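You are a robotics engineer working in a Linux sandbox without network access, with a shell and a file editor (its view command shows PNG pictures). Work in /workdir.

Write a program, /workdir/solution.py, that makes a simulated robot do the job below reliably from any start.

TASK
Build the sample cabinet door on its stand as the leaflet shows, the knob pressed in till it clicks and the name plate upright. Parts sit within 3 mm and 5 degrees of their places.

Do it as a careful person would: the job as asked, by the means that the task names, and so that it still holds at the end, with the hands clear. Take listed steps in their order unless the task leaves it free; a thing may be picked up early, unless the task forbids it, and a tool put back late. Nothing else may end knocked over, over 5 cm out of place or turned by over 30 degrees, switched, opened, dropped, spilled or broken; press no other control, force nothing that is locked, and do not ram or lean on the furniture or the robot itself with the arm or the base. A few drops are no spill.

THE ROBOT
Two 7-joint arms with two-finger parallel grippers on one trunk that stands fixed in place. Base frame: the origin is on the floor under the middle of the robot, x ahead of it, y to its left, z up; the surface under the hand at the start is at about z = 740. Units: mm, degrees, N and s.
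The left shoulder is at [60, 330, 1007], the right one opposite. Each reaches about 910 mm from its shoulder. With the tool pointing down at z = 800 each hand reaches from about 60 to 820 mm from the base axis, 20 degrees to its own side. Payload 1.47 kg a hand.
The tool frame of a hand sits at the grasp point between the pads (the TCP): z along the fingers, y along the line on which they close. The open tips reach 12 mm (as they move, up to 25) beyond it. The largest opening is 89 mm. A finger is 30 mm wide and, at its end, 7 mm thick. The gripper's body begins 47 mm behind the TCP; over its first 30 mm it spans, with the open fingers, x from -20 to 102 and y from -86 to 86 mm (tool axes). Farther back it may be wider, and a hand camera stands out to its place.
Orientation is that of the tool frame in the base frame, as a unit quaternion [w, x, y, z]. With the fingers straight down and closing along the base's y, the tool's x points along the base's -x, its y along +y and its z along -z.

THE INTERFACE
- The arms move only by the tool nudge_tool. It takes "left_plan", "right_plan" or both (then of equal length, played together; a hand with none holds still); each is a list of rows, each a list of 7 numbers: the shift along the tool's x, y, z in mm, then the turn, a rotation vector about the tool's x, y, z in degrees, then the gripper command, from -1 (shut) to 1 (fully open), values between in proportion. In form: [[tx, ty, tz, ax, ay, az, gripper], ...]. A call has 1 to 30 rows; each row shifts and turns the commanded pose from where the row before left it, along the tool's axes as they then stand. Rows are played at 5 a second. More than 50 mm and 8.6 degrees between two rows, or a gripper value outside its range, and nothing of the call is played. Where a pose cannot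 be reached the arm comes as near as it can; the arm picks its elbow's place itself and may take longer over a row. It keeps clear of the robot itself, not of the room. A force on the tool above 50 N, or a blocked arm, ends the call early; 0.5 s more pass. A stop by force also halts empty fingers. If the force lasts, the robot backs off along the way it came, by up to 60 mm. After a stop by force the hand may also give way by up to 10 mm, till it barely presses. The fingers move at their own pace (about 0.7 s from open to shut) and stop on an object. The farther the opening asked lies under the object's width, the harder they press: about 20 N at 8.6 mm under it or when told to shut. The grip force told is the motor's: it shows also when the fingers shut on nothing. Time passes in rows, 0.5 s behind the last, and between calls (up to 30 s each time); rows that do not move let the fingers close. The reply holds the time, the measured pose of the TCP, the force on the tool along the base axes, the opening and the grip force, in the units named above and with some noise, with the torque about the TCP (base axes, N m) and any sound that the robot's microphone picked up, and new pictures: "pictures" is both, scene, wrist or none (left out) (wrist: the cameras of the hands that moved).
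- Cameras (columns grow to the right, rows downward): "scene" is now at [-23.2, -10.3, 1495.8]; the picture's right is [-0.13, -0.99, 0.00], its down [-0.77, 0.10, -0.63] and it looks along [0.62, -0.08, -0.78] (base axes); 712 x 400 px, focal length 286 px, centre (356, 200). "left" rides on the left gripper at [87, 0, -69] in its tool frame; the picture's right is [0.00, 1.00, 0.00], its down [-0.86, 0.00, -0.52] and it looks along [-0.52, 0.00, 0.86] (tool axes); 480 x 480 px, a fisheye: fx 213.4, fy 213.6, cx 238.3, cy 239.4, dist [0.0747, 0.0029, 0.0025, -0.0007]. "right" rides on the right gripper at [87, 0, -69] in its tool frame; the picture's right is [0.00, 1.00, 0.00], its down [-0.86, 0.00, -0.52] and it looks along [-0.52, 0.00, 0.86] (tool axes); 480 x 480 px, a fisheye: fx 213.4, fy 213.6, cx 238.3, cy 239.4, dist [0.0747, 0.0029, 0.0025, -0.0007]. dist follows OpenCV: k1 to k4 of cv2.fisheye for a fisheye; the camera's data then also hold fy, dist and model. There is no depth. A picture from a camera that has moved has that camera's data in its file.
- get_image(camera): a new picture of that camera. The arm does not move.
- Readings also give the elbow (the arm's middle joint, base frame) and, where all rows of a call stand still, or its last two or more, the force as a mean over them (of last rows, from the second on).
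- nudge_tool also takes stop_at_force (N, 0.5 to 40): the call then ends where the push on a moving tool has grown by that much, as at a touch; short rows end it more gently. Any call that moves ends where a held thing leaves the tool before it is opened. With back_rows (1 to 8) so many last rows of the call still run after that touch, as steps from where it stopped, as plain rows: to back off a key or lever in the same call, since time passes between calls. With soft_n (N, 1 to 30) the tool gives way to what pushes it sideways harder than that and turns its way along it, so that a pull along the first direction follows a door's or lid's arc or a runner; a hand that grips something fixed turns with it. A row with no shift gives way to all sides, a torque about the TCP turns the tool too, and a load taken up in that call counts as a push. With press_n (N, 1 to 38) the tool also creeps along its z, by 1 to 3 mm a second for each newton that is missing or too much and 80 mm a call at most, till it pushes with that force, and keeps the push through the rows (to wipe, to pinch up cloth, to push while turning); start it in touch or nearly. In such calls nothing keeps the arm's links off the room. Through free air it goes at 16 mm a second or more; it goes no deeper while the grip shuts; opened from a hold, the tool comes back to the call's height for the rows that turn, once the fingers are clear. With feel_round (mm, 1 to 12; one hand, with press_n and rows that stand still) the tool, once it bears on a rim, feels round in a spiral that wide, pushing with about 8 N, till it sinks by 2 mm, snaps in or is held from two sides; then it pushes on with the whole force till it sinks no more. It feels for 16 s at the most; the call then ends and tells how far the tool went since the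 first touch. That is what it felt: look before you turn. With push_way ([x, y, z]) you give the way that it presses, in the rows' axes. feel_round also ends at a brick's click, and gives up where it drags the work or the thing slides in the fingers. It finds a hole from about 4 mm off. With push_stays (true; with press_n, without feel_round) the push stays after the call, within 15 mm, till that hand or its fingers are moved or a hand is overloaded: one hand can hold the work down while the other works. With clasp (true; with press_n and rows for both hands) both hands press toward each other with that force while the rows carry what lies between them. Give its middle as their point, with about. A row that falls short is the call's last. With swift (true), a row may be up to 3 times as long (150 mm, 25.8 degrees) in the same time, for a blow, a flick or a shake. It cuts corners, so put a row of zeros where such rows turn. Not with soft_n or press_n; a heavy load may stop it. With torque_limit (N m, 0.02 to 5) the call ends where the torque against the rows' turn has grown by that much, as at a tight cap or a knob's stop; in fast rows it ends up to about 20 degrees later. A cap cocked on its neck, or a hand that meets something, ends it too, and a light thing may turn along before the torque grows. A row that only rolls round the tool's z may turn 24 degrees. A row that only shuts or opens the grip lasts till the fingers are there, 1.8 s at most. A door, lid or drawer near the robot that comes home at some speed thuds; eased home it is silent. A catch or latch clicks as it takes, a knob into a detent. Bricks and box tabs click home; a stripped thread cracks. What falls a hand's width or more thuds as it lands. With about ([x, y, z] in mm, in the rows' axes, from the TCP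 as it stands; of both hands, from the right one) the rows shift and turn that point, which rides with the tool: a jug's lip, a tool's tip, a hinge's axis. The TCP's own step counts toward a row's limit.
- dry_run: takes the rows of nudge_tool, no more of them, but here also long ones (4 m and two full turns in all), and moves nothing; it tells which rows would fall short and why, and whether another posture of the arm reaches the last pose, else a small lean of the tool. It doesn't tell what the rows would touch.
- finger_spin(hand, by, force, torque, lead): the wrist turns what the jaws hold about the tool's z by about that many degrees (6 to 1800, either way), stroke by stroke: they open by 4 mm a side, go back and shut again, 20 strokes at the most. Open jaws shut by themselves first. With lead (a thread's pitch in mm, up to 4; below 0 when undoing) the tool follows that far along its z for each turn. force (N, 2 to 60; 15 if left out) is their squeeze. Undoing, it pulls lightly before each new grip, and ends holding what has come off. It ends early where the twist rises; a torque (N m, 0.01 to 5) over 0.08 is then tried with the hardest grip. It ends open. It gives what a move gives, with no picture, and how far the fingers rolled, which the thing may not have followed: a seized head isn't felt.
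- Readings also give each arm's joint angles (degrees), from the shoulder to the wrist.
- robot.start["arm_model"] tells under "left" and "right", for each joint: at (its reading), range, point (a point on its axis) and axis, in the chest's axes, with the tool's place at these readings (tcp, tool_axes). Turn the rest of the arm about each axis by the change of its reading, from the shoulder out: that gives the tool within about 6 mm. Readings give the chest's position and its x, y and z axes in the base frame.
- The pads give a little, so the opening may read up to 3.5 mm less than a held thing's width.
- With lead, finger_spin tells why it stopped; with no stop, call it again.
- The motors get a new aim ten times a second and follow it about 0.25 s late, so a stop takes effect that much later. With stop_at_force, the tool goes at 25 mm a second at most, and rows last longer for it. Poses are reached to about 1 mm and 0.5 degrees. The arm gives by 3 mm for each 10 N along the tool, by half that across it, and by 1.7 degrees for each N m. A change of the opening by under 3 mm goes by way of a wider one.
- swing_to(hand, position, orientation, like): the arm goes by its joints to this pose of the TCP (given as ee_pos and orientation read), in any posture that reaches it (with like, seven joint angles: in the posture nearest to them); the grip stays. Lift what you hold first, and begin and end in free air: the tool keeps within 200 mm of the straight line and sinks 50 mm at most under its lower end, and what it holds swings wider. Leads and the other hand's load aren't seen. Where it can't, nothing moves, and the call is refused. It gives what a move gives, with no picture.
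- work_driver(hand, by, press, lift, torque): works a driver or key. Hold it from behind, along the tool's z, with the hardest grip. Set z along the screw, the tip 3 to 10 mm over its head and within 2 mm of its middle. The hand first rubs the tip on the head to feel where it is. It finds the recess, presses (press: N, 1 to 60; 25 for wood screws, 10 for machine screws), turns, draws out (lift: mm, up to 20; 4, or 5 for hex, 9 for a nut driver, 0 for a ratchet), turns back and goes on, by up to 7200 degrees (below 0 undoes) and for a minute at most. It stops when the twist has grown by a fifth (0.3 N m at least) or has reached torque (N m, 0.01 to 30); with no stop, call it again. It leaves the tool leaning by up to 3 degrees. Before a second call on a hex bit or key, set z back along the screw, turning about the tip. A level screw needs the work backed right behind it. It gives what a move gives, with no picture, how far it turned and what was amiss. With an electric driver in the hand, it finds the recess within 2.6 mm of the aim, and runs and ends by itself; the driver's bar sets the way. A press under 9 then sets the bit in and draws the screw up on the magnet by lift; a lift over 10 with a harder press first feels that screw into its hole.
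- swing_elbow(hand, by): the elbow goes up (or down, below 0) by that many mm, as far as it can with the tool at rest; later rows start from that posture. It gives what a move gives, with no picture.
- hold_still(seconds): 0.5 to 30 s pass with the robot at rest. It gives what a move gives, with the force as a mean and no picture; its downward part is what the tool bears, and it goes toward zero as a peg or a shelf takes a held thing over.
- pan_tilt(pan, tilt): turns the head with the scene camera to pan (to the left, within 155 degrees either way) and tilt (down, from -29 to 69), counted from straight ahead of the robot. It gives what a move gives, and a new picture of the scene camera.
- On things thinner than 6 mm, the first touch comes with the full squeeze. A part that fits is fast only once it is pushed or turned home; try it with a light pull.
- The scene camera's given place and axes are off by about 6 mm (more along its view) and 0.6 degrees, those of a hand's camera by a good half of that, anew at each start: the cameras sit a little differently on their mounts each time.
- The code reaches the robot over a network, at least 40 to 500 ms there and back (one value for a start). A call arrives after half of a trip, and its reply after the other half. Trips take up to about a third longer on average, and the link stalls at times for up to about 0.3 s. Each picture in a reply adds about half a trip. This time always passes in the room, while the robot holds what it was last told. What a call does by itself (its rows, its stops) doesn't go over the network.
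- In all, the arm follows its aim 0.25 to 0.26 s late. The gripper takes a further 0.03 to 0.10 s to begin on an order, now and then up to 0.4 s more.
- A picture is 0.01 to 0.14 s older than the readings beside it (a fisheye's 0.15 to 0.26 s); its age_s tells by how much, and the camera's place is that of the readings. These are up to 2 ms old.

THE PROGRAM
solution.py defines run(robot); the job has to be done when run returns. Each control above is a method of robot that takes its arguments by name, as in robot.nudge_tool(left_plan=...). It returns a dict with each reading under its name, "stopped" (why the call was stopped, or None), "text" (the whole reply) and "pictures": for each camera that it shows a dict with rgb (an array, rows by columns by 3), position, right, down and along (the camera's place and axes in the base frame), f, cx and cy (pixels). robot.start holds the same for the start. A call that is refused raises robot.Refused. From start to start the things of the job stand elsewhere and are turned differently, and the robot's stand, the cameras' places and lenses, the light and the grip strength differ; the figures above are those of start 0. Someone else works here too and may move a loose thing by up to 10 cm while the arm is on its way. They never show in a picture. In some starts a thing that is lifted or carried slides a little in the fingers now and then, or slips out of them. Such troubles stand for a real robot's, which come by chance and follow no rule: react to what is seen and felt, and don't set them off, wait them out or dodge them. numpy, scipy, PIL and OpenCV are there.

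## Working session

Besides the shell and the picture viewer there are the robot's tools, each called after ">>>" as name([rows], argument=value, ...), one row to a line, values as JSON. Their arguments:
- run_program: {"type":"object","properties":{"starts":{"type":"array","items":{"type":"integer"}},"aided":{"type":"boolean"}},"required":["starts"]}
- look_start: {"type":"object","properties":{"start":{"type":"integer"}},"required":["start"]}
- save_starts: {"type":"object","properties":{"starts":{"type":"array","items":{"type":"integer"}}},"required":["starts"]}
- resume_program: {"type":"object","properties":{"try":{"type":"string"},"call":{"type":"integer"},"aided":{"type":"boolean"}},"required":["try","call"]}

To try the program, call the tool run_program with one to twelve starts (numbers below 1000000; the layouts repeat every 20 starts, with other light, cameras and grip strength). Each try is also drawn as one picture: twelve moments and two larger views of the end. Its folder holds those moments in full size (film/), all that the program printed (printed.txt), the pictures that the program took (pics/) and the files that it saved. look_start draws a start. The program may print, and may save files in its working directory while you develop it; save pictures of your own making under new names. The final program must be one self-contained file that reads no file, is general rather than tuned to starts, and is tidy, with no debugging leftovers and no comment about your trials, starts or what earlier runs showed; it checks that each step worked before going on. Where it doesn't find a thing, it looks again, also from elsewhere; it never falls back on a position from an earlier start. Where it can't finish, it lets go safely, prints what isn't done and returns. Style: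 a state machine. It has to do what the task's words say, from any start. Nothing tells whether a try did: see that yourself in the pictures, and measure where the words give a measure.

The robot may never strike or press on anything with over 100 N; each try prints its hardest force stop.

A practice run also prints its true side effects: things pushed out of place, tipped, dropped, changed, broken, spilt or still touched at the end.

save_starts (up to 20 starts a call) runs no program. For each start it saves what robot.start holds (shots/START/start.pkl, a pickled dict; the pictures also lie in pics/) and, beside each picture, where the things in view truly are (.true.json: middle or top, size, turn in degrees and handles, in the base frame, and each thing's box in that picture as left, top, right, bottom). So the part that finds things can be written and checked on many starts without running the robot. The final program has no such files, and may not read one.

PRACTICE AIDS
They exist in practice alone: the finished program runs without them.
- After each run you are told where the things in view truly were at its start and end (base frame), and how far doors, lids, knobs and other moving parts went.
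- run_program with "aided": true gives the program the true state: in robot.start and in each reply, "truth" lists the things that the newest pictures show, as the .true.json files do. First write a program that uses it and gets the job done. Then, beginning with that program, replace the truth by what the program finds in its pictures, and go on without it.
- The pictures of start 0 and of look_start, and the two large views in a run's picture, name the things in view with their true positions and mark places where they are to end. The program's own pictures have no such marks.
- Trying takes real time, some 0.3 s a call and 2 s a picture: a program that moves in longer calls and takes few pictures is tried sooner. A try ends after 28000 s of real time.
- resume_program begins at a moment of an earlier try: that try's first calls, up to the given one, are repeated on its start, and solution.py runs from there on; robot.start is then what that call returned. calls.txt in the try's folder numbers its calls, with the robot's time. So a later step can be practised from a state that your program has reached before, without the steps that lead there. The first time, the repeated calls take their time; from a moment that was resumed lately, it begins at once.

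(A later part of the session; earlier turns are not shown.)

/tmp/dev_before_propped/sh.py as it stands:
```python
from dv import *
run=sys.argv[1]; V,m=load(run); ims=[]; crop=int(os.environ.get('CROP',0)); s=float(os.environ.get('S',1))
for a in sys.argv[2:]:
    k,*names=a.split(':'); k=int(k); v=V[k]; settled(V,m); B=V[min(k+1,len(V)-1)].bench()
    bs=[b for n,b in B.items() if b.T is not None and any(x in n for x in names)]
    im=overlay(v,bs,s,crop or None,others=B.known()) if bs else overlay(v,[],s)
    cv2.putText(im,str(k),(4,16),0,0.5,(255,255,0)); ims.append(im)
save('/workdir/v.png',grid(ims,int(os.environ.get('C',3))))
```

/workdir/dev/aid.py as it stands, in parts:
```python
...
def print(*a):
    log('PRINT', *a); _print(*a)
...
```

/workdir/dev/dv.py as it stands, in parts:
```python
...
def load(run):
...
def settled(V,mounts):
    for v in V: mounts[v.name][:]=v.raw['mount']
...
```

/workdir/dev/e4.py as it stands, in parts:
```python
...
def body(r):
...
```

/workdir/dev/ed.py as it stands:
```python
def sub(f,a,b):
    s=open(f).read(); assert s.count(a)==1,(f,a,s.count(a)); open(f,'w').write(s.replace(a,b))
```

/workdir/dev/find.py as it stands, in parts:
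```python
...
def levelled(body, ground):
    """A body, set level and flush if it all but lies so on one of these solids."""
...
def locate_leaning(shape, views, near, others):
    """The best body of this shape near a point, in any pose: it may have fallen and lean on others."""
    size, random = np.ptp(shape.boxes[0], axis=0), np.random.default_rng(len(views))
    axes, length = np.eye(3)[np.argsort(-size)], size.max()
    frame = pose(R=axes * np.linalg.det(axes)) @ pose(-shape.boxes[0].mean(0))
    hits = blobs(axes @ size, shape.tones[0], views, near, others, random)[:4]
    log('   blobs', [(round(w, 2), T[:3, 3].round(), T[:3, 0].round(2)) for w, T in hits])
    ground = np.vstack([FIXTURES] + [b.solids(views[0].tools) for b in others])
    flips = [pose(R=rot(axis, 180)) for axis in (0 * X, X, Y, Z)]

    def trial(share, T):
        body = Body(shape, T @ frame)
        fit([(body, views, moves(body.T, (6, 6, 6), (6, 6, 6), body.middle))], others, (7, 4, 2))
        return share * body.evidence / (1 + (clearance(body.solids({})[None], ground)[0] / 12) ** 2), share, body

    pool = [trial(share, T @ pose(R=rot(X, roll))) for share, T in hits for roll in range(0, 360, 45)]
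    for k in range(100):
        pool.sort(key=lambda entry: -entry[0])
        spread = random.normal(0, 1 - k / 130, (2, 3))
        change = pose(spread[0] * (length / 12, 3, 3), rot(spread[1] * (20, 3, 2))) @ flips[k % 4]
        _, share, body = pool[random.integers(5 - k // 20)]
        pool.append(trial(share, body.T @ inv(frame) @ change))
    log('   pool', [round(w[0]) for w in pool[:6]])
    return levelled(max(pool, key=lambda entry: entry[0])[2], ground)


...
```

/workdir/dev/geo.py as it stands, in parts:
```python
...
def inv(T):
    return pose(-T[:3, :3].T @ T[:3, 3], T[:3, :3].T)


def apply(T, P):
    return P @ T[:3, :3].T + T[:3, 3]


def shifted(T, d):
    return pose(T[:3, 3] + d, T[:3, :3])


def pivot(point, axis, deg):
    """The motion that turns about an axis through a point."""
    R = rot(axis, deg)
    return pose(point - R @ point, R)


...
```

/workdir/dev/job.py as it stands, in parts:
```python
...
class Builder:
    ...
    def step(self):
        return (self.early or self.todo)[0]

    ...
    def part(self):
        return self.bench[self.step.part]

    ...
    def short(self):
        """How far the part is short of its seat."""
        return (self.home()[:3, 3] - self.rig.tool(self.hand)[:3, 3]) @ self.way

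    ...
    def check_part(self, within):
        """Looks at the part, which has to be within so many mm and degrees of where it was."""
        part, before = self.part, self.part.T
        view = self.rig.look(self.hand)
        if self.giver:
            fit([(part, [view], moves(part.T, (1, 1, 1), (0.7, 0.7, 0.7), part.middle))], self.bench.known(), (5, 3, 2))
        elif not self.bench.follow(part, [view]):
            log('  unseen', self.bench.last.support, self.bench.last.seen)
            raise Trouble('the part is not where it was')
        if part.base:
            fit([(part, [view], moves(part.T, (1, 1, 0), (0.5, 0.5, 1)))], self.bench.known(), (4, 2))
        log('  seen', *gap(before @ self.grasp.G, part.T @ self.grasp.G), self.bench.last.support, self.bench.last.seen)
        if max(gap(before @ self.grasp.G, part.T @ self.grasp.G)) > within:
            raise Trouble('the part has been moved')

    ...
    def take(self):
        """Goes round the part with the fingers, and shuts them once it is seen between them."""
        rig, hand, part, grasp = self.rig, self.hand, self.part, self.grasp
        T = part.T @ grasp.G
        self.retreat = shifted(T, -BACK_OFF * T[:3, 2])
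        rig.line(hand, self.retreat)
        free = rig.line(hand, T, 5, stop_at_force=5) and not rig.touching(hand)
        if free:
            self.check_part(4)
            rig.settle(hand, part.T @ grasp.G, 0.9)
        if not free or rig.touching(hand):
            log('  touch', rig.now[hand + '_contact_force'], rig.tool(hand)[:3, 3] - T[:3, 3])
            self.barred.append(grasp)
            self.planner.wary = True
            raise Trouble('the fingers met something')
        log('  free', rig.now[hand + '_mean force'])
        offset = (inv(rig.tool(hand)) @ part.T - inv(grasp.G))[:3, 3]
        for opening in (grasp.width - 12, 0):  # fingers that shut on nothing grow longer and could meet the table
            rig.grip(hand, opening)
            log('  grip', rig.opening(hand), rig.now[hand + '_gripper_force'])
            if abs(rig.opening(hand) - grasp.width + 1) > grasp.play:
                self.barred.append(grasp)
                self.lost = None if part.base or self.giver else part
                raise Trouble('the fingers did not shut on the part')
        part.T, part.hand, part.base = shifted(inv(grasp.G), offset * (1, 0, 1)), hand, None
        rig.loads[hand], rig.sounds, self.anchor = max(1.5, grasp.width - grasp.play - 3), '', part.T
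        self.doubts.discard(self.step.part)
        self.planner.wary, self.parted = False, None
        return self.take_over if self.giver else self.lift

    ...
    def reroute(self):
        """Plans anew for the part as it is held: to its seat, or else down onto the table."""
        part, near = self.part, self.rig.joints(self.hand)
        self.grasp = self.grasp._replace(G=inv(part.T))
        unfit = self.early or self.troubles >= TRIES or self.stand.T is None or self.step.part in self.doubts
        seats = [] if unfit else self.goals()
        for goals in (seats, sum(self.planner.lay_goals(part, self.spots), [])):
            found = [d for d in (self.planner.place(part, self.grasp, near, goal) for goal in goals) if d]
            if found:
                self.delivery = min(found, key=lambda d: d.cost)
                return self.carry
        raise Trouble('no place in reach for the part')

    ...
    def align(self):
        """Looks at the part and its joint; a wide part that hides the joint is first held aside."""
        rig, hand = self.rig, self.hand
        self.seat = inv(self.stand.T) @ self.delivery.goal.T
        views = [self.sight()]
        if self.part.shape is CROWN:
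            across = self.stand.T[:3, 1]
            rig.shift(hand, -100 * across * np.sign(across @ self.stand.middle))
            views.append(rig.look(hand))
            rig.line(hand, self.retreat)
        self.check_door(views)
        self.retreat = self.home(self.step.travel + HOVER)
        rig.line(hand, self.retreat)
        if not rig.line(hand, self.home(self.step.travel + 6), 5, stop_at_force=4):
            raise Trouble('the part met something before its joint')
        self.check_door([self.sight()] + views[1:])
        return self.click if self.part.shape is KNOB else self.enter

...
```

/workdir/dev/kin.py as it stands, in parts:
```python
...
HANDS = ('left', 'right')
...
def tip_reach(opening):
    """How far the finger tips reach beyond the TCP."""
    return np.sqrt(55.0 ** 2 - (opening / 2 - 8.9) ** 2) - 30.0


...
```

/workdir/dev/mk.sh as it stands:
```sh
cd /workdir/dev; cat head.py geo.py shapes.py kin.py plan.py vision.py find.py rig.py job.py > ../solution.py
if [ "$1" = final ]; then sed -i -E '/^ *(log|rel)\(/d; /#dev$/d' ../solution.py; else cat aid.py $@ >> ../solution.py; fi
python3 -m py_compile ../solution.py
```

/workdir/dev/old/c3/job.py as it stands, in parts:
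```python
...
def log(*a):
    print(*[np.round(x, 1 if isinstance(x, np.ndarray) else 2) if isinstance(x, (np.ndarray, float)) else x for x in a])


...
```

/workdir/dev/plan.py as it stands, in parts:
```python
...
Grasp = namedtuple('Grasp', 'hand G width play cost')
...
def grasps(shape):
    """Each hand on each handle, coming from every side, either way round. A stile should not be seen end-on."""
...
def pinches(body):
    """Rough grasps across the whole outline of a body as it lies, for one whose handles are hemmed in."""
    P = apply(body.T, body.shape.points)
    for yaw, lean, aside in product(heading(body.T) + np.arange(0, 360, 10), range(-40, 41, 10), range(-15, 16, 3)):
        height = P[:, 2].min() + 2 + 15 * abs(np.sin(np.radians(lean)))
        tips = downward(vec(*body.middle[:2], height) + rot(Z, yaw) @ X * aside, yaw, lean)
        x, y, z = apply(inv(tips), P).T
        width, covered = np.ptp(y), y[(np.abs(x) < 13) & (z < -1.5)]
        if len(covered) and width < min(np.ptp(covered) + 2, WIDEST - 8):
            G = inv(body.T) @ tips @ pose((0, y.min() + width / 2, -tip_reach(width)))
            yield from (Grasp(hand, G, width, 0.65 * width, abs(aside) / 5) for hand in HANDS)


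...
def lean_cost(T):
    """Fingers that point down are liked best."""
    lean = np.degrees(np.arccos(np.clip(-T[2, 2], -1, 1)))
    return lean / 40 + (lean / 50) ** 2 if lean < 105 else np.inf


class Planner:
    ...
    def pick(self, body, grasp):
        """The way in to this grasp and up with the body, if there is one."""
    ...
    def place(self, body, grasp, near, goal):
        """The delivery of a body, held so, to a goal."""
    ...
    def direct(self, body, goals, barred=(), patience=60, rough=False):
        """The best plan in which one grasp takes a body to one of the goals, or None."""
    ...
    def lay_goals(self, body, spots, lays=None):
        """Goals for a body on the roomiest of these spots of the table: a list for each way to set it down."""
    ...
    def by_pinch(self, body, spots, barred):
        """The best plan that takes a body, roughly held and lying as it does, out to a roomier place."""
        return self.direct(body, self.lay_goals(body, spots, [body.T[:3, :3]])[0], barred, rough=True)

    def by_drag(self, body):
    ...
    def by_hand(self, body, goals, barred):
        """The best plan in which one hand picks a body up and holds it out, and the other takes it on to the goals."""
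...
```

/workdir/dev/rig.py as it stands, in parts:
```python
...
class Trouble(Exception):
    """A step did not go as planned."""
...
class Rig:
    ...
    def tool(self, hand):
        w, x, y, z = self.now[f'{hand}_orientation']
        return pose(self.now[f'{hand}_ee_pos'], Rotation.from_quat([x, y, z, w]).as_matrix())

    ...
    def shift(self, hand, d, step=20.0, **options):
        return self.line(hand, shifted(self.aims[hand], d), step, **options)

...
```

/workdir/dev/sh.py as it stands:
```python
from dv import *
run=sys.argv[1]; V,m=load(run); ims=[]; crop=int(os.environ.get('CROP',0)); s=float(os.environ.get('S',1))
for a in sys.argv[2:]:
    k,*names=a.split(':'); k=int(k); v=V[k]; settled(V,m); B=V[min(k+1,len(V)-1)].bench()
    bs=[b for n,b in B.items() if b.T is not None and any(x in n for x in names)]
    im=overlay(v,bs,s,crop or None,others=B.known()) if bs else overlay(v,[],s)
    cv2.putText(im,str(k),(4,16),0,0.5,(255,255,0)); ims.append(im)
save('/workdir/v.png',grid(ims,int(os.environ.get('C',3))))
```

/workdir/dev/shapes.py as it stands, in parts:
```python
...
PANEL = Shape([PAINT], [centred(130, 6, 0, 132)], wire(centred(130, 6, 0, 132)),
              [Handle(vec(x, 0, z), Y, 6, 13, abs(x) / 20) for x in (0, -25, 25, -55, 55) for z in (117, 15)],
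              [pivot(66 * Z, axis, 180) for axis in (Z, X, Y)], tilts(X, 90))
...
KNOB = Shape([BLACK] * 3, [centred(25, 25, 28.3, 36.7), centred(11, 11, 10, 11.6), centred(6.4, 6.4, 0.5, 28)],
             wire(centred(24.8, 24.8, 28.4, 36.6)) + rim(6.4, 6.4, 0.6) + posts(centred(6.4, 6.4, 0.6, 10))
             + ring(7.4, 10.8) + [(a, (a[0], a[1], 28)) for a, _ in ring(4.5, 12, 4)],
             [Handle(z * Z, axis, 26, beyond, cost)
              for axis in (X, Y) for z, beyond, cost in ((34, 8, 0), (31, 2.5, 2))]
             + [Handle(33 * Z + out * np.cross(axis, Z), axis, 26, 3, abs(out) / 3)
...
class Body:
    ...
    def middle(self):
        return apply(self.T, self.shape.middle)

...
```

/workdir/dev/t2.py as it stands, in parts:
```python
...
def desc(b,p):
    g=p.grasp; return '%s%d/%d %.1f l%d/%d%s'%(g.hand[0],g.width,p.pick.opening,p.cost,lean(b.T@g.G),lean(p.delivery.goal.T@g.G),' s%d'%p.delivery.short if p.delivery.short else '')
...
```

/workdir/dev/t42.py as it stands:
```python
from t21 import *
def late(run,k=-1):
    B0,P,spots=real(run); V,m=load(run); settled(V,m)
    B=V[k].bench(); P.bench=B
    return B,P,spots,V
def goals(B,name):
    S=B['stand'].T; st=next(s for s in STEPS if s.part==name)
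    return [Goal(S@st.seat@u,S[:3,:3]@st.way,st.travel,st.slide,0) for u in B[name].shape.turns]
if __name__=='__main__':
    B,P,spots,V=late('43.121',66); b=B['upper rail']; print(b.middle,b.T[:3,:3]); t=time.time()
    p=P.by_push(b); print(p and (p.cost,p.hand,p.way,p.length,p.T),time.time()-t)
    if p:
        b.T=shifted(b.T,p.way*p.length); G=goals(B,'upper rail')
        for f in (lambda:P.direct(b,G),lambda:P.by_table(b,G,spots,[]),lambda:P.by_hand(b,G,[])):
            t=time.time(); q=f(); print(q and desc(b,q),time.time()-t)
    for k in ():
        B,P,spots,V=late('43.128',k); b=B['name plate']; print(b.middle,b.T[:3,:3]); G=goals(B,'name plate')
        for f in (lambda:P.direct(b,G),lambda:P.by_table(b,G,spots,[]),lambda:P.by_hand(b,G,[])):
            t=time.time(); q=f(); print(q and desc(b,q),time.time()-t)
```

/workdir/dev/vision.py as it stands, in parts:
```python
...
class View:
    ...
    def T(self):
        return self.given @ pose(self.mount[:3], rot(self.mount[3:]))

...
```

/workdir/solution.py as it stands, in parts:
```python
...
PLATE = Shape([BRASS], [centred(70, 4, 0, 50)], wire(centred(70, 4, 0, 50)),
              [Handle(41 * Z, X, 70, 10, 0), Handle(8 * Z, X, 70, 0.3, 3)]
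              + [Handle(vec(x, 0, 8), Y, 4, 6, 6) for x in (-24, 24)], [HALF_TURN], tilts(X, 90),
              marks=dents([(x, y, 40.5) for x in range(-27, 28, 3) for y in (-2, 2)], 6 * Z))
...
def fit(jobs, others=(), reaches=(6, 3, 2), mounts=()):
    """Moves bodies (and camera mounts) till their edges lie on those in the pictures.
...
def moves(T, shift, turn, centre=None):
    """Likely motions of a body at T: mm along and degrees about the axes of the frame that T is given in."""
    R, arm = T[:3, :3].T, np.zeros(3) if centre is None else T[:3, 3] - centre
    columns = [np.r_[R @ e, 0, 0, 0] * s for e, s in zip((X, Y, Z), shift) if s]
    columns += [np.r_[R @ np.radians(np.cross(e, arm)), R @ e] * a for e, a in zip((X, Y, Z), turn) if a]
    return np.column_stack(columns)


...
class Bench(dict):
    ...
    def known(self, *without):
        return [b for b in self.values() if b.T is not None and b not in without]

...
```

```bash
cd /workdir/dev; for r in 46 49 50; do echo; echo "#### $r"; awk '/DROP name/{p=1} p' ../runs/048_start$r/log.txt | grep -v "^     #\|blobs\|pool\|^survey\|marks\|leaning\|free" | cut -c1-190 | head -60; done
```

```text
#### 46
DROP name plate [ 484.  -241.8  975.8] 26.01
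PRINT name plate: the right hand lost its load
== name plate right 50.0 12.48 lean [0.3 0.3] 0.0 0 fence 2 t 947.4
  seen 0.38 0.05 0.86 106.98
  seen 0.36 0.17 0.91 112.71
  grip 38.5 1.1
   ! nudge_tool 970.2 {'stopped': 'ol passed its limit at 50 N (the readings are from after the stop); the commanded pose is now the measured one'}
  grip 0.0 22.7
PRINT name plate: the fingers did not shut on the part
== name plate right 50.0 15.48 lean [0.3 0.3] 0.0 0 fence 2 t 1081.3
  seen 0.64 0.12 0.86 108.24
  seen 0.16 0.15 0.91 113.77
  grip 38.3 1.2
   ! nudge_tool 1107.7 {'stopped': 'ol passed its limit at 50 N (the readings are from after the stop); the commanded pose is now the measured one'}
  grip 0.1 20.9
PRINT name plate: the fingers did not shut on the part
== name plate left 50.0 17.9 lean [0.3 0.3] 0.0 0 fence 2 t 1217.5
  seen 1.45 0.09 0.74 107.98
  seen 0.21 0.11 0.91 114.23
  grip 37.8 0.1
  grip 0.1 22.1
PRINT name plate: the fingers did not shut on the part
== drag name plate right [-53.6 -31.    0. ] -11.38 [ 458.7 -195.3  742. ] [-0.  1.  0.] -0.94
  on it [-0.2 -0.1  2. ] [-1.1, -0.2, 3.9]
  dragged [-53.1 -31.7   2. ] [0.9, -0.1, 2.5]
== name plate right 70 21.97 lean [ 0.3 55. ] 0 0 fence 2 t 1433.2
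  seen 0.67 0.18 0.77 115.9
  seen 0.21 0.39 0.88 119.99
  grip 69.8 27.4
  grip 69.8 27.8
  held [ 0.1  1.3 -0.1] [-0.3  0.4  0.5] 0.9 86.7 106.19 SLID
  held [ 0.2  0.4 -0. ] [-0.2 -0.2  0. ] 0.9 119.15 119.15 
  REFUSED [ 128.8   20.3 -103.4  147.9   40.4   46.     1.8] [ 96.  -15.6 -72.9 144.    6.6  63.7  27. ] [  11.3  -60.1  -18.9  134.9  -16.9  103.2 -122.5] [ 128.8   20.3 -103.4  147.9   40.
  REFUSED [113.7  10.1 -89.3 145.4  31.5  58.    8.2] [ 96.  -15.6 -72.9 144.    6.6  63.7  27. ] [  11.3  -60.1  -18.9  134.9  -16.9  103.2 -122.5] [113.7  10.1 -89.3 145.4  31.5  58.    8.
  held [ 0.4 -0.3  0.4] [-0.1 -0.5  0. ] 0.77 103.8 103.8 
  seen 1.22 0.6 0.88 119.99
  seen 0.74 0.13 0.88 119.99
  grip 69.9 27.9
  grip 69.9 28.1
  held [0.4 0.2 0.7] [-0.  -0.3  0.2] 0.63 76.79 76.79 
  held [0.6 0.2 0.2] [-0.1 -0.2 -0. ] 0.58 55.12 55.12 
  door [-0.5  1.6] -0.41 0.55 255.49
  held [0.5 0.3 0.4] [-0.4  0.   0. ] 0.43 41.32 41.32 
  door [-0.1  0.9] 0.37 0.42 225.18
   aligned [-0.2 -0.  25.4] [0.0, -0.1, -0.3]
   entered [-0.5 -0.2 20.9] [-1.5, -1.0, 0.0]
   ! nudge_tool 1581.7 {'ool went since the first touch': [0.5, 1.0, -1.3]}
   felt [-0.2  0.6 -1.2] [0.0, -1.9, 11.2]
   pressed [-0.3  0.7 -1.3] [0.1, -1.1, 10.6]
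   sits 1.39 0.23 0.78 70.96
PRINT The door is built.

#### 49
DROP name plate [ 549.4 -460.6  847.6] 11.32
PRINT name plate: the right hand lost its load
   sits 2.53 0.45 0.07 124.17
== name plate right 70.0 8.3 lean [0.3 0.3] 0.0 0 fence 2 t 1070.8
  seen 0.42 0.42 0.7 110.96
  seen 0.43 0.61 0.87 116.85
  grip 58.2 1.8
  grip 0.1 20.3
PRINT name plate: the fingers did not shut on the part
== name plate right 70.0 8.33 lean [0.3 0.3] 0.0 0 fence 2 t 1204.8
  seen 0.66 0.42 0.72 111.08
  seen 0.5 0.13 0.79 116.98
  grip 70.1 26.1
  grip 70.1 25.7
  held [-0.6 -0.3 -0.2] [0.1 0.9 0.1] 0.81 90.51 90.51 
  held [-0.6 -0.3  0.3] [0.  0.9 0.1] 0.84 93.74 93.74 
== name plate right 70.0 8.57 lean [0.3 0.3] 0.0 0 fence 2 t 1279.6
  seen 0.42 0.43 0.8 111.09
  seen 0.75 0.31 0.78 117.02
  grip 60.1 4.6
   ! nudge_tool 1304.5 {'stopped': 'ol passed its limit at 50 N (the readings are from after the stop); the commanded pose is now the measured one'}
  grip 0.0 19.1
PRINT name plate: the fingers did not shut on the part
== name plate right 70.0 8.54 lean [0.3 0.3] 0.0 0 fence 2 t 1400.4
  seen 0.38 0.12 0.8 111.03
  seen 0.3 0.06 0.75 116.91
  grip 59.6 3.7
  grip 0.0 19.9
PRINT name plate: the fingers did not shut on the part
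== name plate right 50.0 9.5 lean [0.3 0.3] 0.0 0 fence 2 t 1523.1
  seen 0.07 0.32 0.86 108.25
  seen 0.13 0.02 0.89 114.34
  grip 39.1 2.0
  grip 0.0 19.8
PRINT name plate: the fingers did not shut on the part
== name plate right 50.0 9.28 lean [0.3 0.3] 0.0 0 fence 2 t 1656.1
  seen 0.29 0.46 0.83 108.22
  seen 0.2 0.02 0.86 114.38
  grip 38.2 1.6
  grip 0.1 20.3
PRINT name plate: the fingers did not shut on the part
== name plate right 50.0 9.24 lean [0.3 0.3] 0.0 0 fence 2 t 1786.6
  seen 0.08 0.11 0.86 108.45
  seen 0.34 0.19 0.85 114.45
  grip 38.6 2.2
  grip 0.0 19.9
PRINT name plate: the fingers did not shut on the part
== name plate right 70.0 10.45 lean [0.3 0.3] 0.0 0 fence 2 t 1910.8
  seen 0.27 0.08 0.82 112.67
  seen 0.43 0.56 0.81 118.45
  grip 70.5 26.1
  grip 70.5 25.9
  held [-0.7  0.4  0.8] [-0.1  0.2  0.3] 0.87 95.98 95.98 
   ! swing_to 1954.0 {'stopped': 'stopped (right hand): the held thing left the tool; the commanded pose is now the measured one', 'stopped (right hand)': 'the held thing left the tool; the 
PRINT name plate: the right hand lost its load
PRINT Not done: name plate

#### 50
DROP name plate [ 595.6 -326.6  926. ] 126.19
PRINT name plate: the right hand lost its load
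== name plate right 70 22.56 lean [ 0.3 55. ] 0 0 fence 2 t 695.5
  seen 0.9 0.26 0.79 109.67
  seen 0.59 0.52 0.67 114.54
  grip 58.4 1.1
PRINT name plate: the fingers did not shut on the part
== name plate right 70 25.91 lean [ 0.3 55. ] 0 0 fence 2 t 812.8
  seen 0.61 0.08 0.79 115.78
  seen 0.28 0.16 0.78 119.89
  grip 69.8 22.5
  grip 69.8 22.4
  held [ 0.3 -0.2  0.3] [ 0.1 -0.   0.1] 0.86 100.73 100.73 
  held [-0.8  0.3 -0.1] [-0.   0.1  0. ] 0.87 115.95 115.95 
  seen 0.63 0.45 0.78 119.89
  seen 0.7 0.24 0.78 119.89
  grip 69.6 22.6
  grip 69.6 23.3
  held [-0.1  0.4  0.5] [ 0.3 -0.3 -0.3] 0.75 92.69 92.69 
  held [0.4 0.3 0.5] [-0.1 -0.1 -0.2] 0.78 72.8 72.8 
  door [-1.   1.7] -0.13 0.57 261.39
  held [0.  0.3 0.4] [-0.  -0.2 -0.2] 0.78 72.27 72.27 
  door [0.3 1.1] -0.5 0.42 227.95
   aligned [-1.  -0.1 24.8] [0.0, 0.3, -0.1]
   entered [-0.7 -0.3 22.1] [0.0, -0.3, 0.4]
   ! nudge_tool 937.0 {'ool went since the first touch': [-0.4, 0.6, -0.9]}
   felt [-0.6  0.2 -0.2] [4.6, -7.6, 6.9]
   pressed [-0.4  0.2 -0.6] [3.2, -6.2, 11.3]
   sits 1.03 0.18 0.75 71.96
PRINT The door is built.
```

```bash
cd /workdir/dev; export OMP_NUM_THREADS=1; cat > t50.py <<'E'
from t42 import *
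V,m=load('48.51'); settled(V,m)
for k in (30,32,34,40,48):
    v=V[k]; b=V[min(k+2,len(V)-1)].bench()['drilled stile']; t=[t for t in v.truth if 'drilled' in t['name']]
    print(k,apply(v.tools['right'],b.middle).round(1),t and t[0].get('middle'), inv(b.T)[:3,3].round(1))
V,m=load('48.45'); settled(V,m)
for k,v in enumerate(V[:-1]):
    b=v.bench()['panel']
    if b.T is not None and not b.base: print(k,v.tag,b.hand,b.middle.round(1),b.T[2,:3].round(2))
print([round(tip_reach(w),1) for w in (0,10,20,30,38,50,58,70,78,89)])
E
python3 t50.py; sed -n 80,170p vision.py; S=2 CROP=480 C=2 python3 sh.py 48.51 34:drilled 35:drilled
```

```text
30 [600.   63.1 898.3] None [  6.   -0.7 199.1]
32 [ 551.6 -246.   888.8] None [  7.2  -0.2 220.6]
34 [ 547.6 -257.4  902.8] None [  7.2  -0.2 220.6]
40 [ 545.5 -256.4  902.9] None [  7.   -0.1 220.8]
48 [ 547.1 -257.2  903. ] None [  7.   -0.  220.7]
50 lifted/lift/sight right [-1.   0.  62.6] [ 0.  0. -1.]
51 lifted/lift/sight right [-1.   0.  62.6] [ 0.  0. -1.]
60 examine/close_ups None [ 617.6 -377.1  833. ] [ 1.  0. -0.]
61 examine/close_ups None [ 617.6 -377.1  833. ] [ 1.  0. -0.]
62 reach/check_part None [ 617.3 -377.6  833. ] [ 1.  0. -0.]
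63 take/check_part None [ 617.5 -379.9  833. ] [ 1.  0. -0.]
64 lifted/lift/sight right [-50.9   0.   36.6] [-1.  0. -0.]
65 lifted/lift/sight right [-50.9   0.   36.6] [-1.  0. -0.]
66 hold_out/sight right [-50.6   0.8  36.3] [-1. -0. -0.]
67 hold_out/sight right [-50.6   0.8  36.3] [-1. -0. -0.]
68 reach/check_part None [ 420.    0. 1120.] [ 0.79 -0.   -0.61]
69 take/check_part None [ 419.8    0.1 1119.6] [ 0.79  0.   -0.61]
70 take_over/sight left [-13.1   0.   60.7] [-0.26  0.    0.97]
71 take_over/sight left [-13.1   0.   60.7] [-0.26  0.    0.97]
72 align/sight left [-14.7   0.5  59.5] [-0.28  0.    0.96]
73 align/sight left [-14.7   0.5  59.5] [-0.28  0.    0.96]
74 align/sight left [-13.7  -0.6  60.1] [-0.27 -0.01  0.96]
75 align/sight left [-13.7  -0.6  60.1] [-0.27 -0.01  0.96]
76 experiment/verify None [ 515.5 -123.7  867. ] [ 0.  0. -1.]
[np.float64(24.3), np.float64(24.9), np.float64(25.0), np.float64(24.7), np.float64(24.1), np.float64(22.6), np.float64(21.2), np.float64(18.4), np.float64(16.0), np.float64(11.9)]
        self.points, uv, way = shape.points[ok], uv[ok], unit(way[ok])
        self.weight = np.minimum(size[ok] * shape.spacing[ok] / 3, 1.0)
        self.normal = np.column_stack([-way[:, 1], way[:, 0]])
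        if not ok.any():
            return
        self.zoom = view.focal[0] / norm(P[ok] - view.T[:3, 3]).mean()
        steps = np.arange(-reach - 1.5, reach + 1.51, 0.5)
        line = uv[:, None] + steps[:, None] * self.normal[:, None]
        profile = np.mean([view.sample(line + s * way[:, None], view.light) for s in (-1.5, -0.5, 0.5, 1.5)], axis=0)
        slope = norm(profile[:, 3:] - profile[:, :-3])
        level = norm(profile[:, 3:] + profile[:, :-3]) / 2
        steps = (steps[3:] + steps[:-3]) / 2
        a, b, c = slope[:, :-2], slope[:, 1:-1], slope[:, 2:]
        contrast = np.where((b > a) & (b >= c), 0.45 * b / (level[:, 1:-1] + (0.6 if dark else 10)), 0)
        place = steps[1:-1] + 0.25 * (a - c) / np.minimum(a - 2 * b + c, -1e-6)
        best = np.argsort(-contrast, axis=1)[:, :self.KEPT]
        contrast = np.take_along_axis(contrast, best, 1)
        self.strength = np.clip((contrast - 0.025) / 0.1, 0, 1) * np.sqrt(contrast / (contrast[:, :1] + 1e-6))
        self.found = np.take_along_axis(place, best, 1) + (uv * self.normal).sum(1)[:, None]

    def linearise(self, scale):
        """Misses (px), weights, and their slopes by the body's and the camera's six motions."""
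        view = self.view
        M = inv(view.T) @ self.body.placed(view.tools)
        C = apply(M, self.points)
        at = (view.pixel(C) * self.normal).sum(1)
        slope = np.column_stack([((view.pixel(C + 0.1 * e) * self.normal).sum(1) - at) * 10 for e in (X, Y, Z)])
        misses = self.found - at[:, None]
        weights = self.strength / (1 + (misses / scale) ** 2) ** 2
        pick = weights.argmax(1)[:, None]
        own = slope @ M[:3, :3]
        by_body = np.hstack([own, np.radians(np.cross(self.points, own))])
        by_camera = -np.hstack([slope, np.radians(np.cross(C, slope))])
        miss, weight = np.take_along_axis(misses, pick, 1)[:, 0], np.take_along_axis(weights, pick, 1)[:, 0]
        return miss, weight * self.weight, by_body, by_camera


def fit(jobs, others=(), reaches=(6, 3, 2), mounts=()):
    """Moves bodies (and camera mounts) till their edges lie on those in the pictures.

    jobs: (body, views, motions); the columns of motions are the likely moves of the body in its own frame.
    """
    mount_moves = np.diag([3.0, 3.0, 4.0, 0.4, 0.4, 0.4])
    edges = np.cumsum([0] + [m.shape[1] for _, _, m in jobs] + [6] * len(mounts))
    spans = [slice(a, b) for a, b in zip(edges, edges[1:])]
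    total = np.concatenate([np.zeros(edges[len(jobs)])] + [mount / np.diag(mount_moves) for mount in mounts])
    others = list(others) + [b for b, _, _ in jobs if b not in others]
    for reach in reaches:
        tracks = [(k, Track(v, b, others, reach)) for k, (b, views, _) in enumerate(jobs) for v in views]
        tracks = [(k, t) for k, t in tracks if len(t.points)]
        for scale in (reach * 0.7, reach * 0.5, reach * 0.4, reach * 0.4):
            H, g = np.eye(len(total)), -total
            for k, track in tracks:
                miss, weight, by_body, by_camera = track.linearise(scale)
                J = np.zeros((len(miss), len(total)))
                J[:, spans[k]] = by_body @ jobs[k][2]
                for mount, span in zip(mounts, spans[len(jobs):]):
                    if mount is track.view.mount:
                        J[:, span] = by_camera @ mount_moves
                weight = weight / scale ** 2
                H, g = H + J.T @ (J * weight[:, None]), g + J.T @ (weight * miss)
            step = np.linalg.solve(H, g)
            total = total + step
            for (body, _, motions), span in zip(jobs, spans):
                move = motions @ step[span]
                body.T = body.T @ pose(move[:3], rot(move[3:]))
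            for mount, span in zip(mounts, spans[len(jobs):]):
                mount += mount_moves @ step[span]
    for k, (body, _, _) in enumerate(jobs):
        mine = [t for n, t in tracks if n == k]
        body.seen = sum(t.weight.sum() for t in mine)
        body.found = sum(t.linearise(max(1.5, 1.1 * t.zoom))[1].sum() for t in mine)


def moves(T, shift, turn, centre=None):
    """Likely motions of a body at T: mm along and degrees about the axes of the frame that T is given in."""
    R, arm = T[:3, :3].T, np.zeros(3) if centre is None else T[:3, 3] - centre
    columns = [np.r_[R @ e, 0, 0, 0] * s for e, s in zip((X, Y, Z), shift) if s]
    columns += [np.r_[R @ np.radians(np.cross(e, arm)), R @ e] * a for e, a in zip((X, Y, Z), turn) if a]
    return np.column_stack(columns)


def table_moves(body, shift=10.0, turn=6.0):
    """Likely motions of a body that rests on something level."""
    return moves(body.T, (shift, shift, 0), (0, 0, turn), body.middle)
```

View /workdir/v.png

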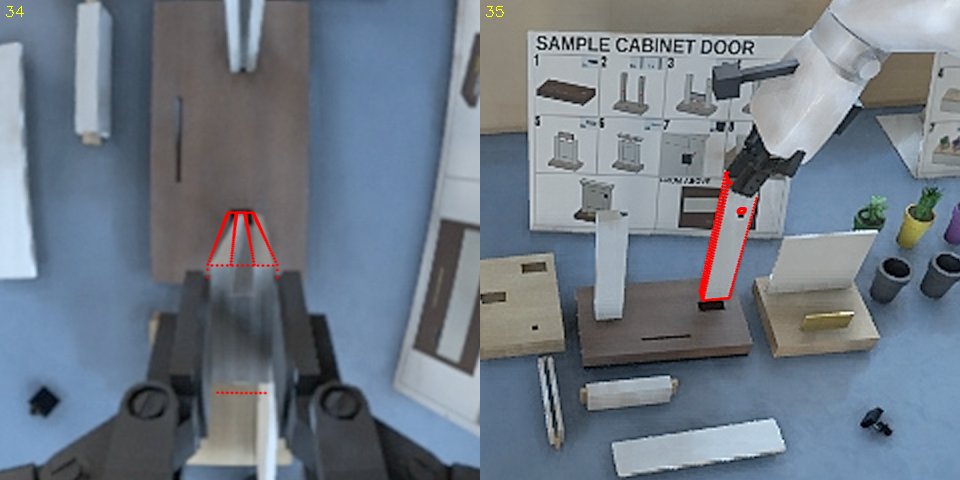

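```bash
cd /workdir/dev; export OMP_NUM_THREADS=1; mkdir -p old/v048; cp head.py geo.py shapes.py kin.py plan.py vision.py find.py rig.py job.py old/v048/; grep -c "met something before" ../runs/0[34]*/log.txt | grep -v ":0"; python3 - <<'E'
from ed import sub
sub('job.py','''            raise Trouble('the part met something before its joint')
''','''            if self.troubles % 2:  # it may reach farther out of the hand than the pictures tell
                farther = (self.short() - self.step.travel) * self.way @ rig.tool(hand)[:3, :3]
                self.part.T = self.anchor = shifted(self.part.T, farther)
            raise Trouble('the part met something before its joint')
''')
sub('job.py','''        log('  free', rig.now[hand + '_mean force'])
''','''        log('  free', rig.now[hand + '_mean force'])
        if np.ptp(part.shape.corners @ part.T[2, :3]) < 8 and not self.giver:
            rig.shift(hand, -2 * Z)  # a flat part is caught only by tips that brush what it lies on
''')
sub('job.py','''        for goals in (seats, sum(self.planner.lay_goals(part, self.spots), [])):
''','''        lays = [sum(self.planner.lay_goals(part, self.spots, ways), []) for ways in (part.shape.lays, part.shape.rests)]
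        for goals in (seats, *lays):
''')
sub('plan.py','''            yield from (Grasp(hand, G, width, 0.65 * width, abs(aside) / 5) for hand in HANDS)
''','''            play = 0.65 * width if body.shape is KNOB else 7
            yield from (Grasp(hand, G, width, play, abs(aside) / 5) for hand in HANDS)
''')
sub('find.py','''    return levelled(max(pool, key=lambda entry: entry[0])[2], ground)
''','''    best = max(pool, key=lambda entry: entry[0])[2]
    if shape is PANEL and abs(best.T[2, 0]) > abs(best.T[2, 2]):  # it looks square, but tips over its lower edge
        best.T = best.T @ pivot(shape.middle, Y, 90)
    return levelled(best, ground)
''')
E
sh mk.sh; cat > t51.py <<'E'
from t42 import *
V,m=load('48.49'); ks=[k for k,v in enumerate(V) if 'reach/check' in v.tag]
B,P,spots,V=late('48.49',ks[-2]); b=B['name plate']; G=goals(B,'name plate'); print(b.middle,b.T[:3,:3])
gi=[g for g in grasps(b.shape) if lean_cost(b.T@g.G)<2.2 and P.pick(b,g)]
ta=[(g,d) for g in grasps(b.shape) for q in G if lean_cost(q.T@g.G)<5 for d in [P.place(b,g,P.chains[g.hand].easy,q)] if d]
for g in gi: print('giver',g.hand,g.width,g.G[:3,3].round(),g.G[:3,2].round(2),g.G[:3,0].round(2))
for g,d in ta: print('taker',g.hand,g.width,g.G[:3,3].round(),g.G[:3,2].round(2),g.G[:3,0].round(2),round(lean_cost(d.goal.T@g.G),2),round(d.cost,1))
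E
python3 t51.py | head -70
```

```text
../runs/032_start5/log.txt:3
../runs/033_start11/log.txt:5
../runs/048_start51/log.txt:9
[ 434.68 -451.81  742.  ] [[-0.05  0.   -1.  ]
 [-1.   -0.    0.05]
 [ 0.    1.    0.  ]]
giver right 70 [ 0. 18.  8.] [ 0. -1.  0.] [ 0. -0. -1.]
giver right 70 [ 0. 18.  8.] [ 0. -1.  0.] [-0.  0.  1.]
taker right 70 [ 0. -3. 49.] [ 0.    0.34 -0.94] [ 0.   -0.94 -0.34] 0.66 3.7
taker right 70 [ 0. -4. 49.] [ 0.    0.42 -0.91] [ 0.   -0.91 -0.42] 0.88 4.9
taker right 70 [ 0. -4. 48.] [ 0.    0.5  -0.87] [ 0.   -0.87 -0.5 ] 1.11 6.9
taker right 70 [ 0.  4. 48.] [ 0.   -0.5  -0.87] [ 0.    0.87 -0.5 ] 1.11 6.9
taker right 70 [ 0.  4. 49.] [ 0.   -0.42 -0.91] [ 0.    0.91 -0.42] 0.88 4.9
taker right 70 [ 0.  3. 49.] [ 0.   -0.34 -0.94] [ 0.    0.94 -0.34] 0.66 3.7
```

```bash
cd /workdir/dev; export OMP_NUM_THREADS=1; python3 - <<'E'
from ed import sub
sub('plan.py','''        return self.direct(body, self.lay_goals(body, spots, [body.T[:3, :3]])[0], barred, rough=True)
''','''        if body.shape is PLATE:  # it will have to be handed over, so both hands should reach it
            spots = [spot for spot in spots if abs(spot[1]) < 200] or spots
        return self.direct(body, self.lay_goals(body, spots, [body.T[:3, :3]])[0], barred, rough=True)
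''')
sub('job.py','''            fit([(part, [view], moves(part.T, (1, 1, 1), (0.7, 0.7, 0.7), part.middle))], self.bench.known(), (5, 3, 2))
''','''            play = moves(part.T, (1, 1, 1), (0.7, 0.7, 0.7), part.middle)
            fit([(part, [view], play)], self.bench.known(), (5, 3, 2))
''')
E
sh mk.sh; cat > t52.py <<'E'
from t42 import *
V,m=load('48.49'); ks=[k for k,v in enumerate(V) if 'reach/check' in v.tag]
B,P,spots,V=late('48.49',ks[-2]); b=B['name plate']; G=goals(B,'name plate')
t=time.time(); q=P.by_pinch(b,spots,[]); print(q and desc(b,q), time.time()-t)
b.T=q.delivery.goal.T; print(b.middle); q=P.by_hand(b,G,[]); print(q and desc(b,q),time.time()-t)
E
python3 t52.py; sh mk.sh final; cd ..; wc solution.py; awk 'length>120{print FILENAME": "FNR}' solution.py; grep -n "log(\|rel(\|#dev\|\.last\|traceback" solution.py; python3 -m pyflakes solution.py 2>&1 | head; cat dev/geo.py dev/kin.py
```

```text
r70/86 10.9 l0/0 0.8860805034637451
[420.   0. 742.]
l70/86 22.8 l0/55 9.102972745895386
  2071  13380 102988 solution.py
999:    r, g, b = np.moveaxis(np.log(picture + 6), -1, 0)
1234:            level = np.log(view.sample(uv).mean(-1) + 6)
python3.13: No module named pyflakes
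# ---------------------------------------------------------------- geometry

X, Y, Z = np.eye(3)


def vec(*a):
    return np.array(a, float)


def norm(v):
    return np.linalg.norm(v, axis=-1)


def unit(v):
    return v / (norm(v)[..., None] + 1e-12)


def rot(axis, deg=1.0):
    """Matrix of the rotation vector axis * deg, in degrees."""
    return cv2.Rodrigues(np.radians(np.asarray(axis, float) * deg))[0]


def rotvec(R):
    return Rotation.from_matrix(R).as_rotvec(degrees=True)


def spins(axis, deg):
    """Rotation matrices about one axis (or one axis each) for an array of angles."""
    return Rotation.from_rotvec(np.radians(deg)[:, None] * axis).as_matrix()


def turned(R, v):
    return (R @ v[..., None])[..., 0]


def back(R):
    return np.swapaxes(R, -1, -2)


def angle_about(axis, u, v):
    """The turn about axis that takes u toward v."""
    across = (u * v).sum(-1) - (axis * u).sum(-1) * (axis * v).sum(-1)
    return np.degrees(np.arctan2((axis * np.cross(u, v)).sum(-1), across))


def pose(p=(0, 0, 0), R=None):
    T = np.eye(4)
    T[:3, 3] = p
    if R is not None:
        T[:3, :3] = R
    return T


def inv(T):
    return pose(-T[:3, :3].T @ T[:3, 3], T[:3, :3].T)


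def apply(T, P):
    return P @ T[:3, :3].T + T[:3, 3]


def shifted(T, d):
    return pose(T[:3, 3] + d, T[:3, :3])


def pivot(point, axis, deg):
    """The motion that turns about an axis through a point."""
    R = rot(axis, deg)
    return pose(point - R @ point, R)


def flat_pose(x, y, z, yaw):
    return pose((x, y, z), rot(Z, yaw))


def heading(T):
    """The direction, seen from above, of the most nearly level axis of a pose."""
    x, y, _ = T[:3, np.abs(T[2, :3]).argmin()]
    return np.degrees(np.arctan2(y, x))


def gap(A, B):
    """Distance (mm) and angle (degrees) between two poses."""
    c = (np.trace(A[:3, :3].T @ B[:3, :3]) - 1) / 2
    return norm(A[:3, 3] - B[:3, 3]), np.degrees(np.arccos(np.clip(c, -1, 1)))


def blend(A, B, t):
    turn = rotvec(A[:3, :3].T @ B[:3, :3])
    return pose(A[:3, 3] + t * (B[:3, 3] - A[:3, 3]), A[:3, :3] @ rot(turn, t))


def sweep(T, d, step=8.0):
    """The poses that T passes through on a shift by d."""
    return np.array([shifted(T, d * t) for t in np.linspace(0, 1, int(norm(d) / step) + 2)])


def tool_pose(p, z, x):
    """Tool frame at p with the fingers along z and the camera's side toward x."""
    z = unit(np.asarray(z, float))
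    x = unit(x - z * (x @ z))
    return pose(p, np.column_stack([x, np.cross(z, x), z]))


def downward(p, yaw, lean=0.0):
    """Tool pose with the fingers down; at yaw 0 the camera is on the robot's side."""
    return pose(p, rot(Z, yaw) @ rot(Y, 180 - lean))


def box(x0, x1, y0, y1, z0, z1):
    return np.array([[x0, y0, z0], [x1, y1, z1]], float)


def centred(sx, sy, z0, z1, x=0.0, y=0.0):
    return box(x - sx / 2, x + sx / 2, y - sy / 2, y + sy / 2, z0, z1)


def corners(b):
    return np.array([[b[i, 0], b[j, 1], b[k, 2]] for i in (0, 1) for j in (0, 1) for k in (0, 1)])


def solids(T, boxes):
    """Boxes at each of these poses, as rows: middle, three axes, half sizes."""
    T, boxes = np.reshape(T, (-1, 1, 4, 4)), np.reshape(boxes, (-1, 2, 3))
    out = np.empty((len(T), len(boxes), 5, 3))
    out[:, :, 0] = turned(T[..., :3, :3], boxes.mean(1)) + T[..., :3, 3]
    out[:, :, 1:4] = back(T[..., :3, :3])
    out[:, :, 4] = (boxes[:, 1] - boxes[:, 0]) / 2
    return out


def clearance(A, B, enough=40.0):
    """For each set of solids in A, its least gap from the solids B (by separating axes)."""
    least, each, A = np.full(len(A), enough), A.shape[1], A.reshape(-1, 5, 3)
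    d = A[:, None, 0] - B[None, :, 0]
    outside = np.maximum(np.abs(np.einsum('abk,bik->abi', d, B[:, 1:4], optimize=True)) - B[:, 4], 0)
    i, j = np.nonzero(norm(outside) - norm(A[:, 4])[:, None] < enough)
    a, b = A[i], B[j]
    mixed = np.cross(a[:, 1:4, None], b[:, None, 1:4]).reshape(-1, 9, 3)
    axes = np.hstack([a[:, 1:4], b[:, 1:4], unit(mixed + 1e-6 * a[:, 1:2])])
    extent = sum((np.abs(axes @ back(s[:, 1:4])) * s[:, 4:]).sum(2) for s in (a, b))
    np.minimum.at(least, i // each, (np.abs(turned(axes, d[i, j])) - extent).max(1))
    return least


def unhidden(eye, P, blocks):
    """Which points can be seen from the eye past these solids."""
    clear = np.ones(len(P), bool)
    for s in blocks:
        origin, D = s[1:4] @ (eye - s[0]), (P - eye) @ s[1:4].T + 1e-9
        t0, t1 = (-s[4] - origin) / D, (s[4] - origin) / D
        near, far = np.minimum(t0, t1).max(1), np.maximum(t0, t1).min(1)
        clear &= (near > far) | (far < 0) | (near > 1)
    return clear


# ---------------------------------------------------------------- hand and arm

HANDS = ('left', 'right')
WIDEST = 89.0
CAMERA = vec(87, 0, -69)
WRIST = box(-38, 38, -56, 56, -160, -77)
HAND_BOXES = [box(-22, 30, -53, 53, -80, -47), WRIST, box(20, 108, -22, 22, -105, -47),
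              box(20, 80, -12, 12, -135, -100), box(-60, -36, -22, 22, -125, -77), box(-42, 42, -42, 42, -195, -160)]


def tip_reach(opening):
    """How far the finger tips reach beyond the TCP."""
    return np.sqrt(55.0 ** 2 - (opening / 2 - 8.9) ** 2) - 30.0


def in_picture(point):
    """Whether a point in the tool frame shows in the hand camera's picture."""
    way = unit(point - CAMERA)
    return way @ (-0.52, 0, 0.86) > 0.5 and way @ (-0.86, 0, -0.52) < 0.55


def finger_boxes(opening):
    """Pads, ribs and links of both fingers, in the tool frame."""
    w, t = opening / 2, tip_reach(opening)
    one = [box(-15, 15, w, w + 7, t - 38, t),
           box(-9, 9, w, w + 11.5, t - 38, t - 4), box(-8, 8, w, w + 15, t - 38, t - 12),
           box(-20, 20, w + 1, w + 23, t - 52, t - 33), box(-20, 20, w * 0.7, w + 42, -60, t - 46)]
    return one + [np.sort(b * (1, -1, 1), axis=0) for b in one]


def hand_boxes(opening):
    return finger_boxes(opening) + HAND_BOXES


class Chain:
    """One arm's joints and links. Its model is kept as it stands with all joints at zero."""

    def __init__(self, model, chest):
        self.limits = np.array(model['range'], float)
        M, points, axes = chest, [], []
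        for at, point, axis in zip(model['at'], np.array(model['point']), unit(np.array(model['axis']))):
            points.append(apply(M, point))
            axes.append(M[:3, :3] @ axis)
            M = M @ pivot(point, axis, -at)
        self.points, self.axes = np.array(points), np.array(axes)
        self.tool = M @ pose(model['tcp'], np.array(model['tool_axes']).T)
        self.side = np.sign(self.points[0, 1])
        self.easy = vec(*model['at'][:6], 0)
        shoulder, elbow, wrist = self.points[[0, 3, 4]]
        self.links = {2: [shoulder + box(-60, 60, -60, 60, -60, 230), elbow + box(-90, 60, -95, 95, -70, 60)],
                      3: [elbow + box(-130, 0, -70, 70, -20, 130), wrist + box(-50, 50, -50, 50, -220, -100)],
                      4: [wrist + box(-48, 48, -85, 85, -110, 45)],
                      5: [wrist + box(-120, 0, -48, 48, -65, 60)]}

    def forward(self, Q):
        """Tool poses and the links' solids for rows of joint angles."""
        Q = np.reshape(Q, (-1, 7))
        M, links = np.eye(4), []
        for k, (point, axis) in enumerate(zip(self.points, self.axes)):
            step = np.tile(np.eye(4), (len(Q), 1, 1))
            step[:, :3, :3] = spins(axis, Q[:, k])
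            step[:, :3, 3] = point - step[:, :3, :3] @ point
            M = M @ step
            if k in self.links:
                links.append(solids(M, self.links[k]))
        return M @ self.tool, np.hstack(links)

    def postures(self, T):
        """The joint angles that reach T, found by stepping through the last joint, and their costs."""
        a, (shoulder, elbow, wrist, flange) = self.axes, self.points[[0, 3, 4, 6]]
        G = T @ inv(self.tool)
        q7 = np.arange(-168.0, 169.0, 3.0)
        R7 = spins(a[6], -q7)
        W = apply(G, turned(R7, wrist - flange) + flange)
        upper, fore = elbow - shoulder, wrist - elbow
        lu, lf, reach = norm(upper), norm(fore), norm(W - shoulder)
        ok = (reach < lu + lf - 8) & (reach > 150)
        if not ok.any():
            return np.zeros((0, 7)), np.zeros(0)
        q7, Rw, W, reach = q7[ok], G[:3, :3] @ R7[ok], W[ok], reach[ok]
        bend = np.degrees(np.arccos((reach ** 2 - lu ** 2 - lf ** 2) / (2 * lu * lf)))
        q4 = (angle_about(a[3], fore, upper) + bend + 90) % 360 - 90
        R4 = spins(a[3], q4)
        have, want = unit(upper + turned(R4, fore)), unit(W - shoulder)
        hinge = unit(np.cross(have, want))
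        Ra = spins(hinge, angle_about(hinge, have, want))
        roll, pitch = turned(Ra @ R4, a[4]), turned(Rw, a[5])
        C = (roll * want).sum(1) * (pitch * want).sum(1)
        A, B = (roll * pitch).sum(1) - C, (np.cross(want, roll) * pitch).sum(1)
        ratio = -C / (np.hypot(A, B) + 1e-9)
        found = []
        for way in (1, -1):
            Rs = spins(want, np.degrees(np.arctan2(B, A) + way * np.arccos(np.clip(ratio, -1, 1)))) @ Ra
            M = back(Rs @ R4) @ Rw
            q5, q6 = angle_about(a[4], a[5], turned(M, a[5])), angle_about(a[5], turned(back(M), a[4]), a[4])
            lean = turned(Rs, a[2])
            for flip in (1, -1):
                q2 = flip * np.degrees(np.arccos(np.clip(lean @ a[2], -1, 1)))
                R2 = spins(a[1], q2)
                q1 = angle_about(a[0], turned(R2, a[2]), lean)
                q3 = angle_about(a[2], a[1], turned(back(spins(a[0], q1) @ R2) @ Rs, a[1]))
                rows = np.column_stack([q1, q2, q3, q4, q5, q6, q7, shoulder + turned(Rs, upper), reach])
                found.append(rows[np.abs(ratio) < 1])
        found = np.vstack(found)
        room = np.minimum(found[:, :7] - self.limits[:, 0], self.limits[:, 1] - found[:, :7])
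        ok = (room.min(1) > 6) & (found[:, 9] > shoulder[2] - 60)
        q, E, reach, room = found[ok, :7], found[ok, 7:10], found[ok, 10], room[ok]
        cost = (np.maximum(0, 1 - room / 35) ** 2).sum(1) * 3
        cost += ((shoulder[2] + lu - E[:, 2]) / 150) ** 2 + (np.maximum(0, 400 - self.side * E[:, 1]) / 150) ** 2
        cost += np.minimum((np.maximum(0, q[:, 1] + 25) / 25) ** 2, 2.0)
        cost += (np.maximum(0, reach - 600) / 30) ** 2 + (q[:, 4] / 90) ** 2 + (np.abs(q[:, 2]) > 120) * 2.0
        return q, cost
```

```bash
cd /workdir; ls runs | sed 's/.*_start//' | sort -n | uniq | tr '\n' ' '; echo; grep -n -B3 "^# -----" solution.py | cut -c1-60 | head -24; tail -c 120 solution.py | cat -A | tail -5; cp solution.py dev/old/final_049.py
```

```text
1 2 3 5 9 11 12 13 14 16 20 21 22 23 24 25 26 27 28 29 30 31 32 33 34 35 36 37 38 39 40 41 42 43 44 45 46 47 48 49 50 51 52 54 55 58 59 60 61 62 63 64 65 66 67 68 69 70 71 72 73 74 75 76 77 78 79 81 92 95 98 100 105 107 109 111 112 114 115 116 118 119 120 121 122 123 124 125 126 127 128 129 130 131 132 133 134 135 136 137 138 139 140 141 144 146 
14-from scipy.spatial.transform import Rotation
15-
16-
17:# -------------------------------------------------------
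--
170-    return clear
171-
172-
173:# ------------------------------------------------------
--
356-        return solids(self.placed(tools), self.shape.box
357-
358-
359:# ------------------------------------------------------
--
470-        return q, cost
471-
472-
473:# ------------------------------------------------------
--
811-        return np.clip(found, chain.limits[:, 0] + 6, ch
812-
813-
814:# ------------------------------------------------------
        return self.give_up$
$
$
def run(robot):$
    Builder(robot).run()$
```

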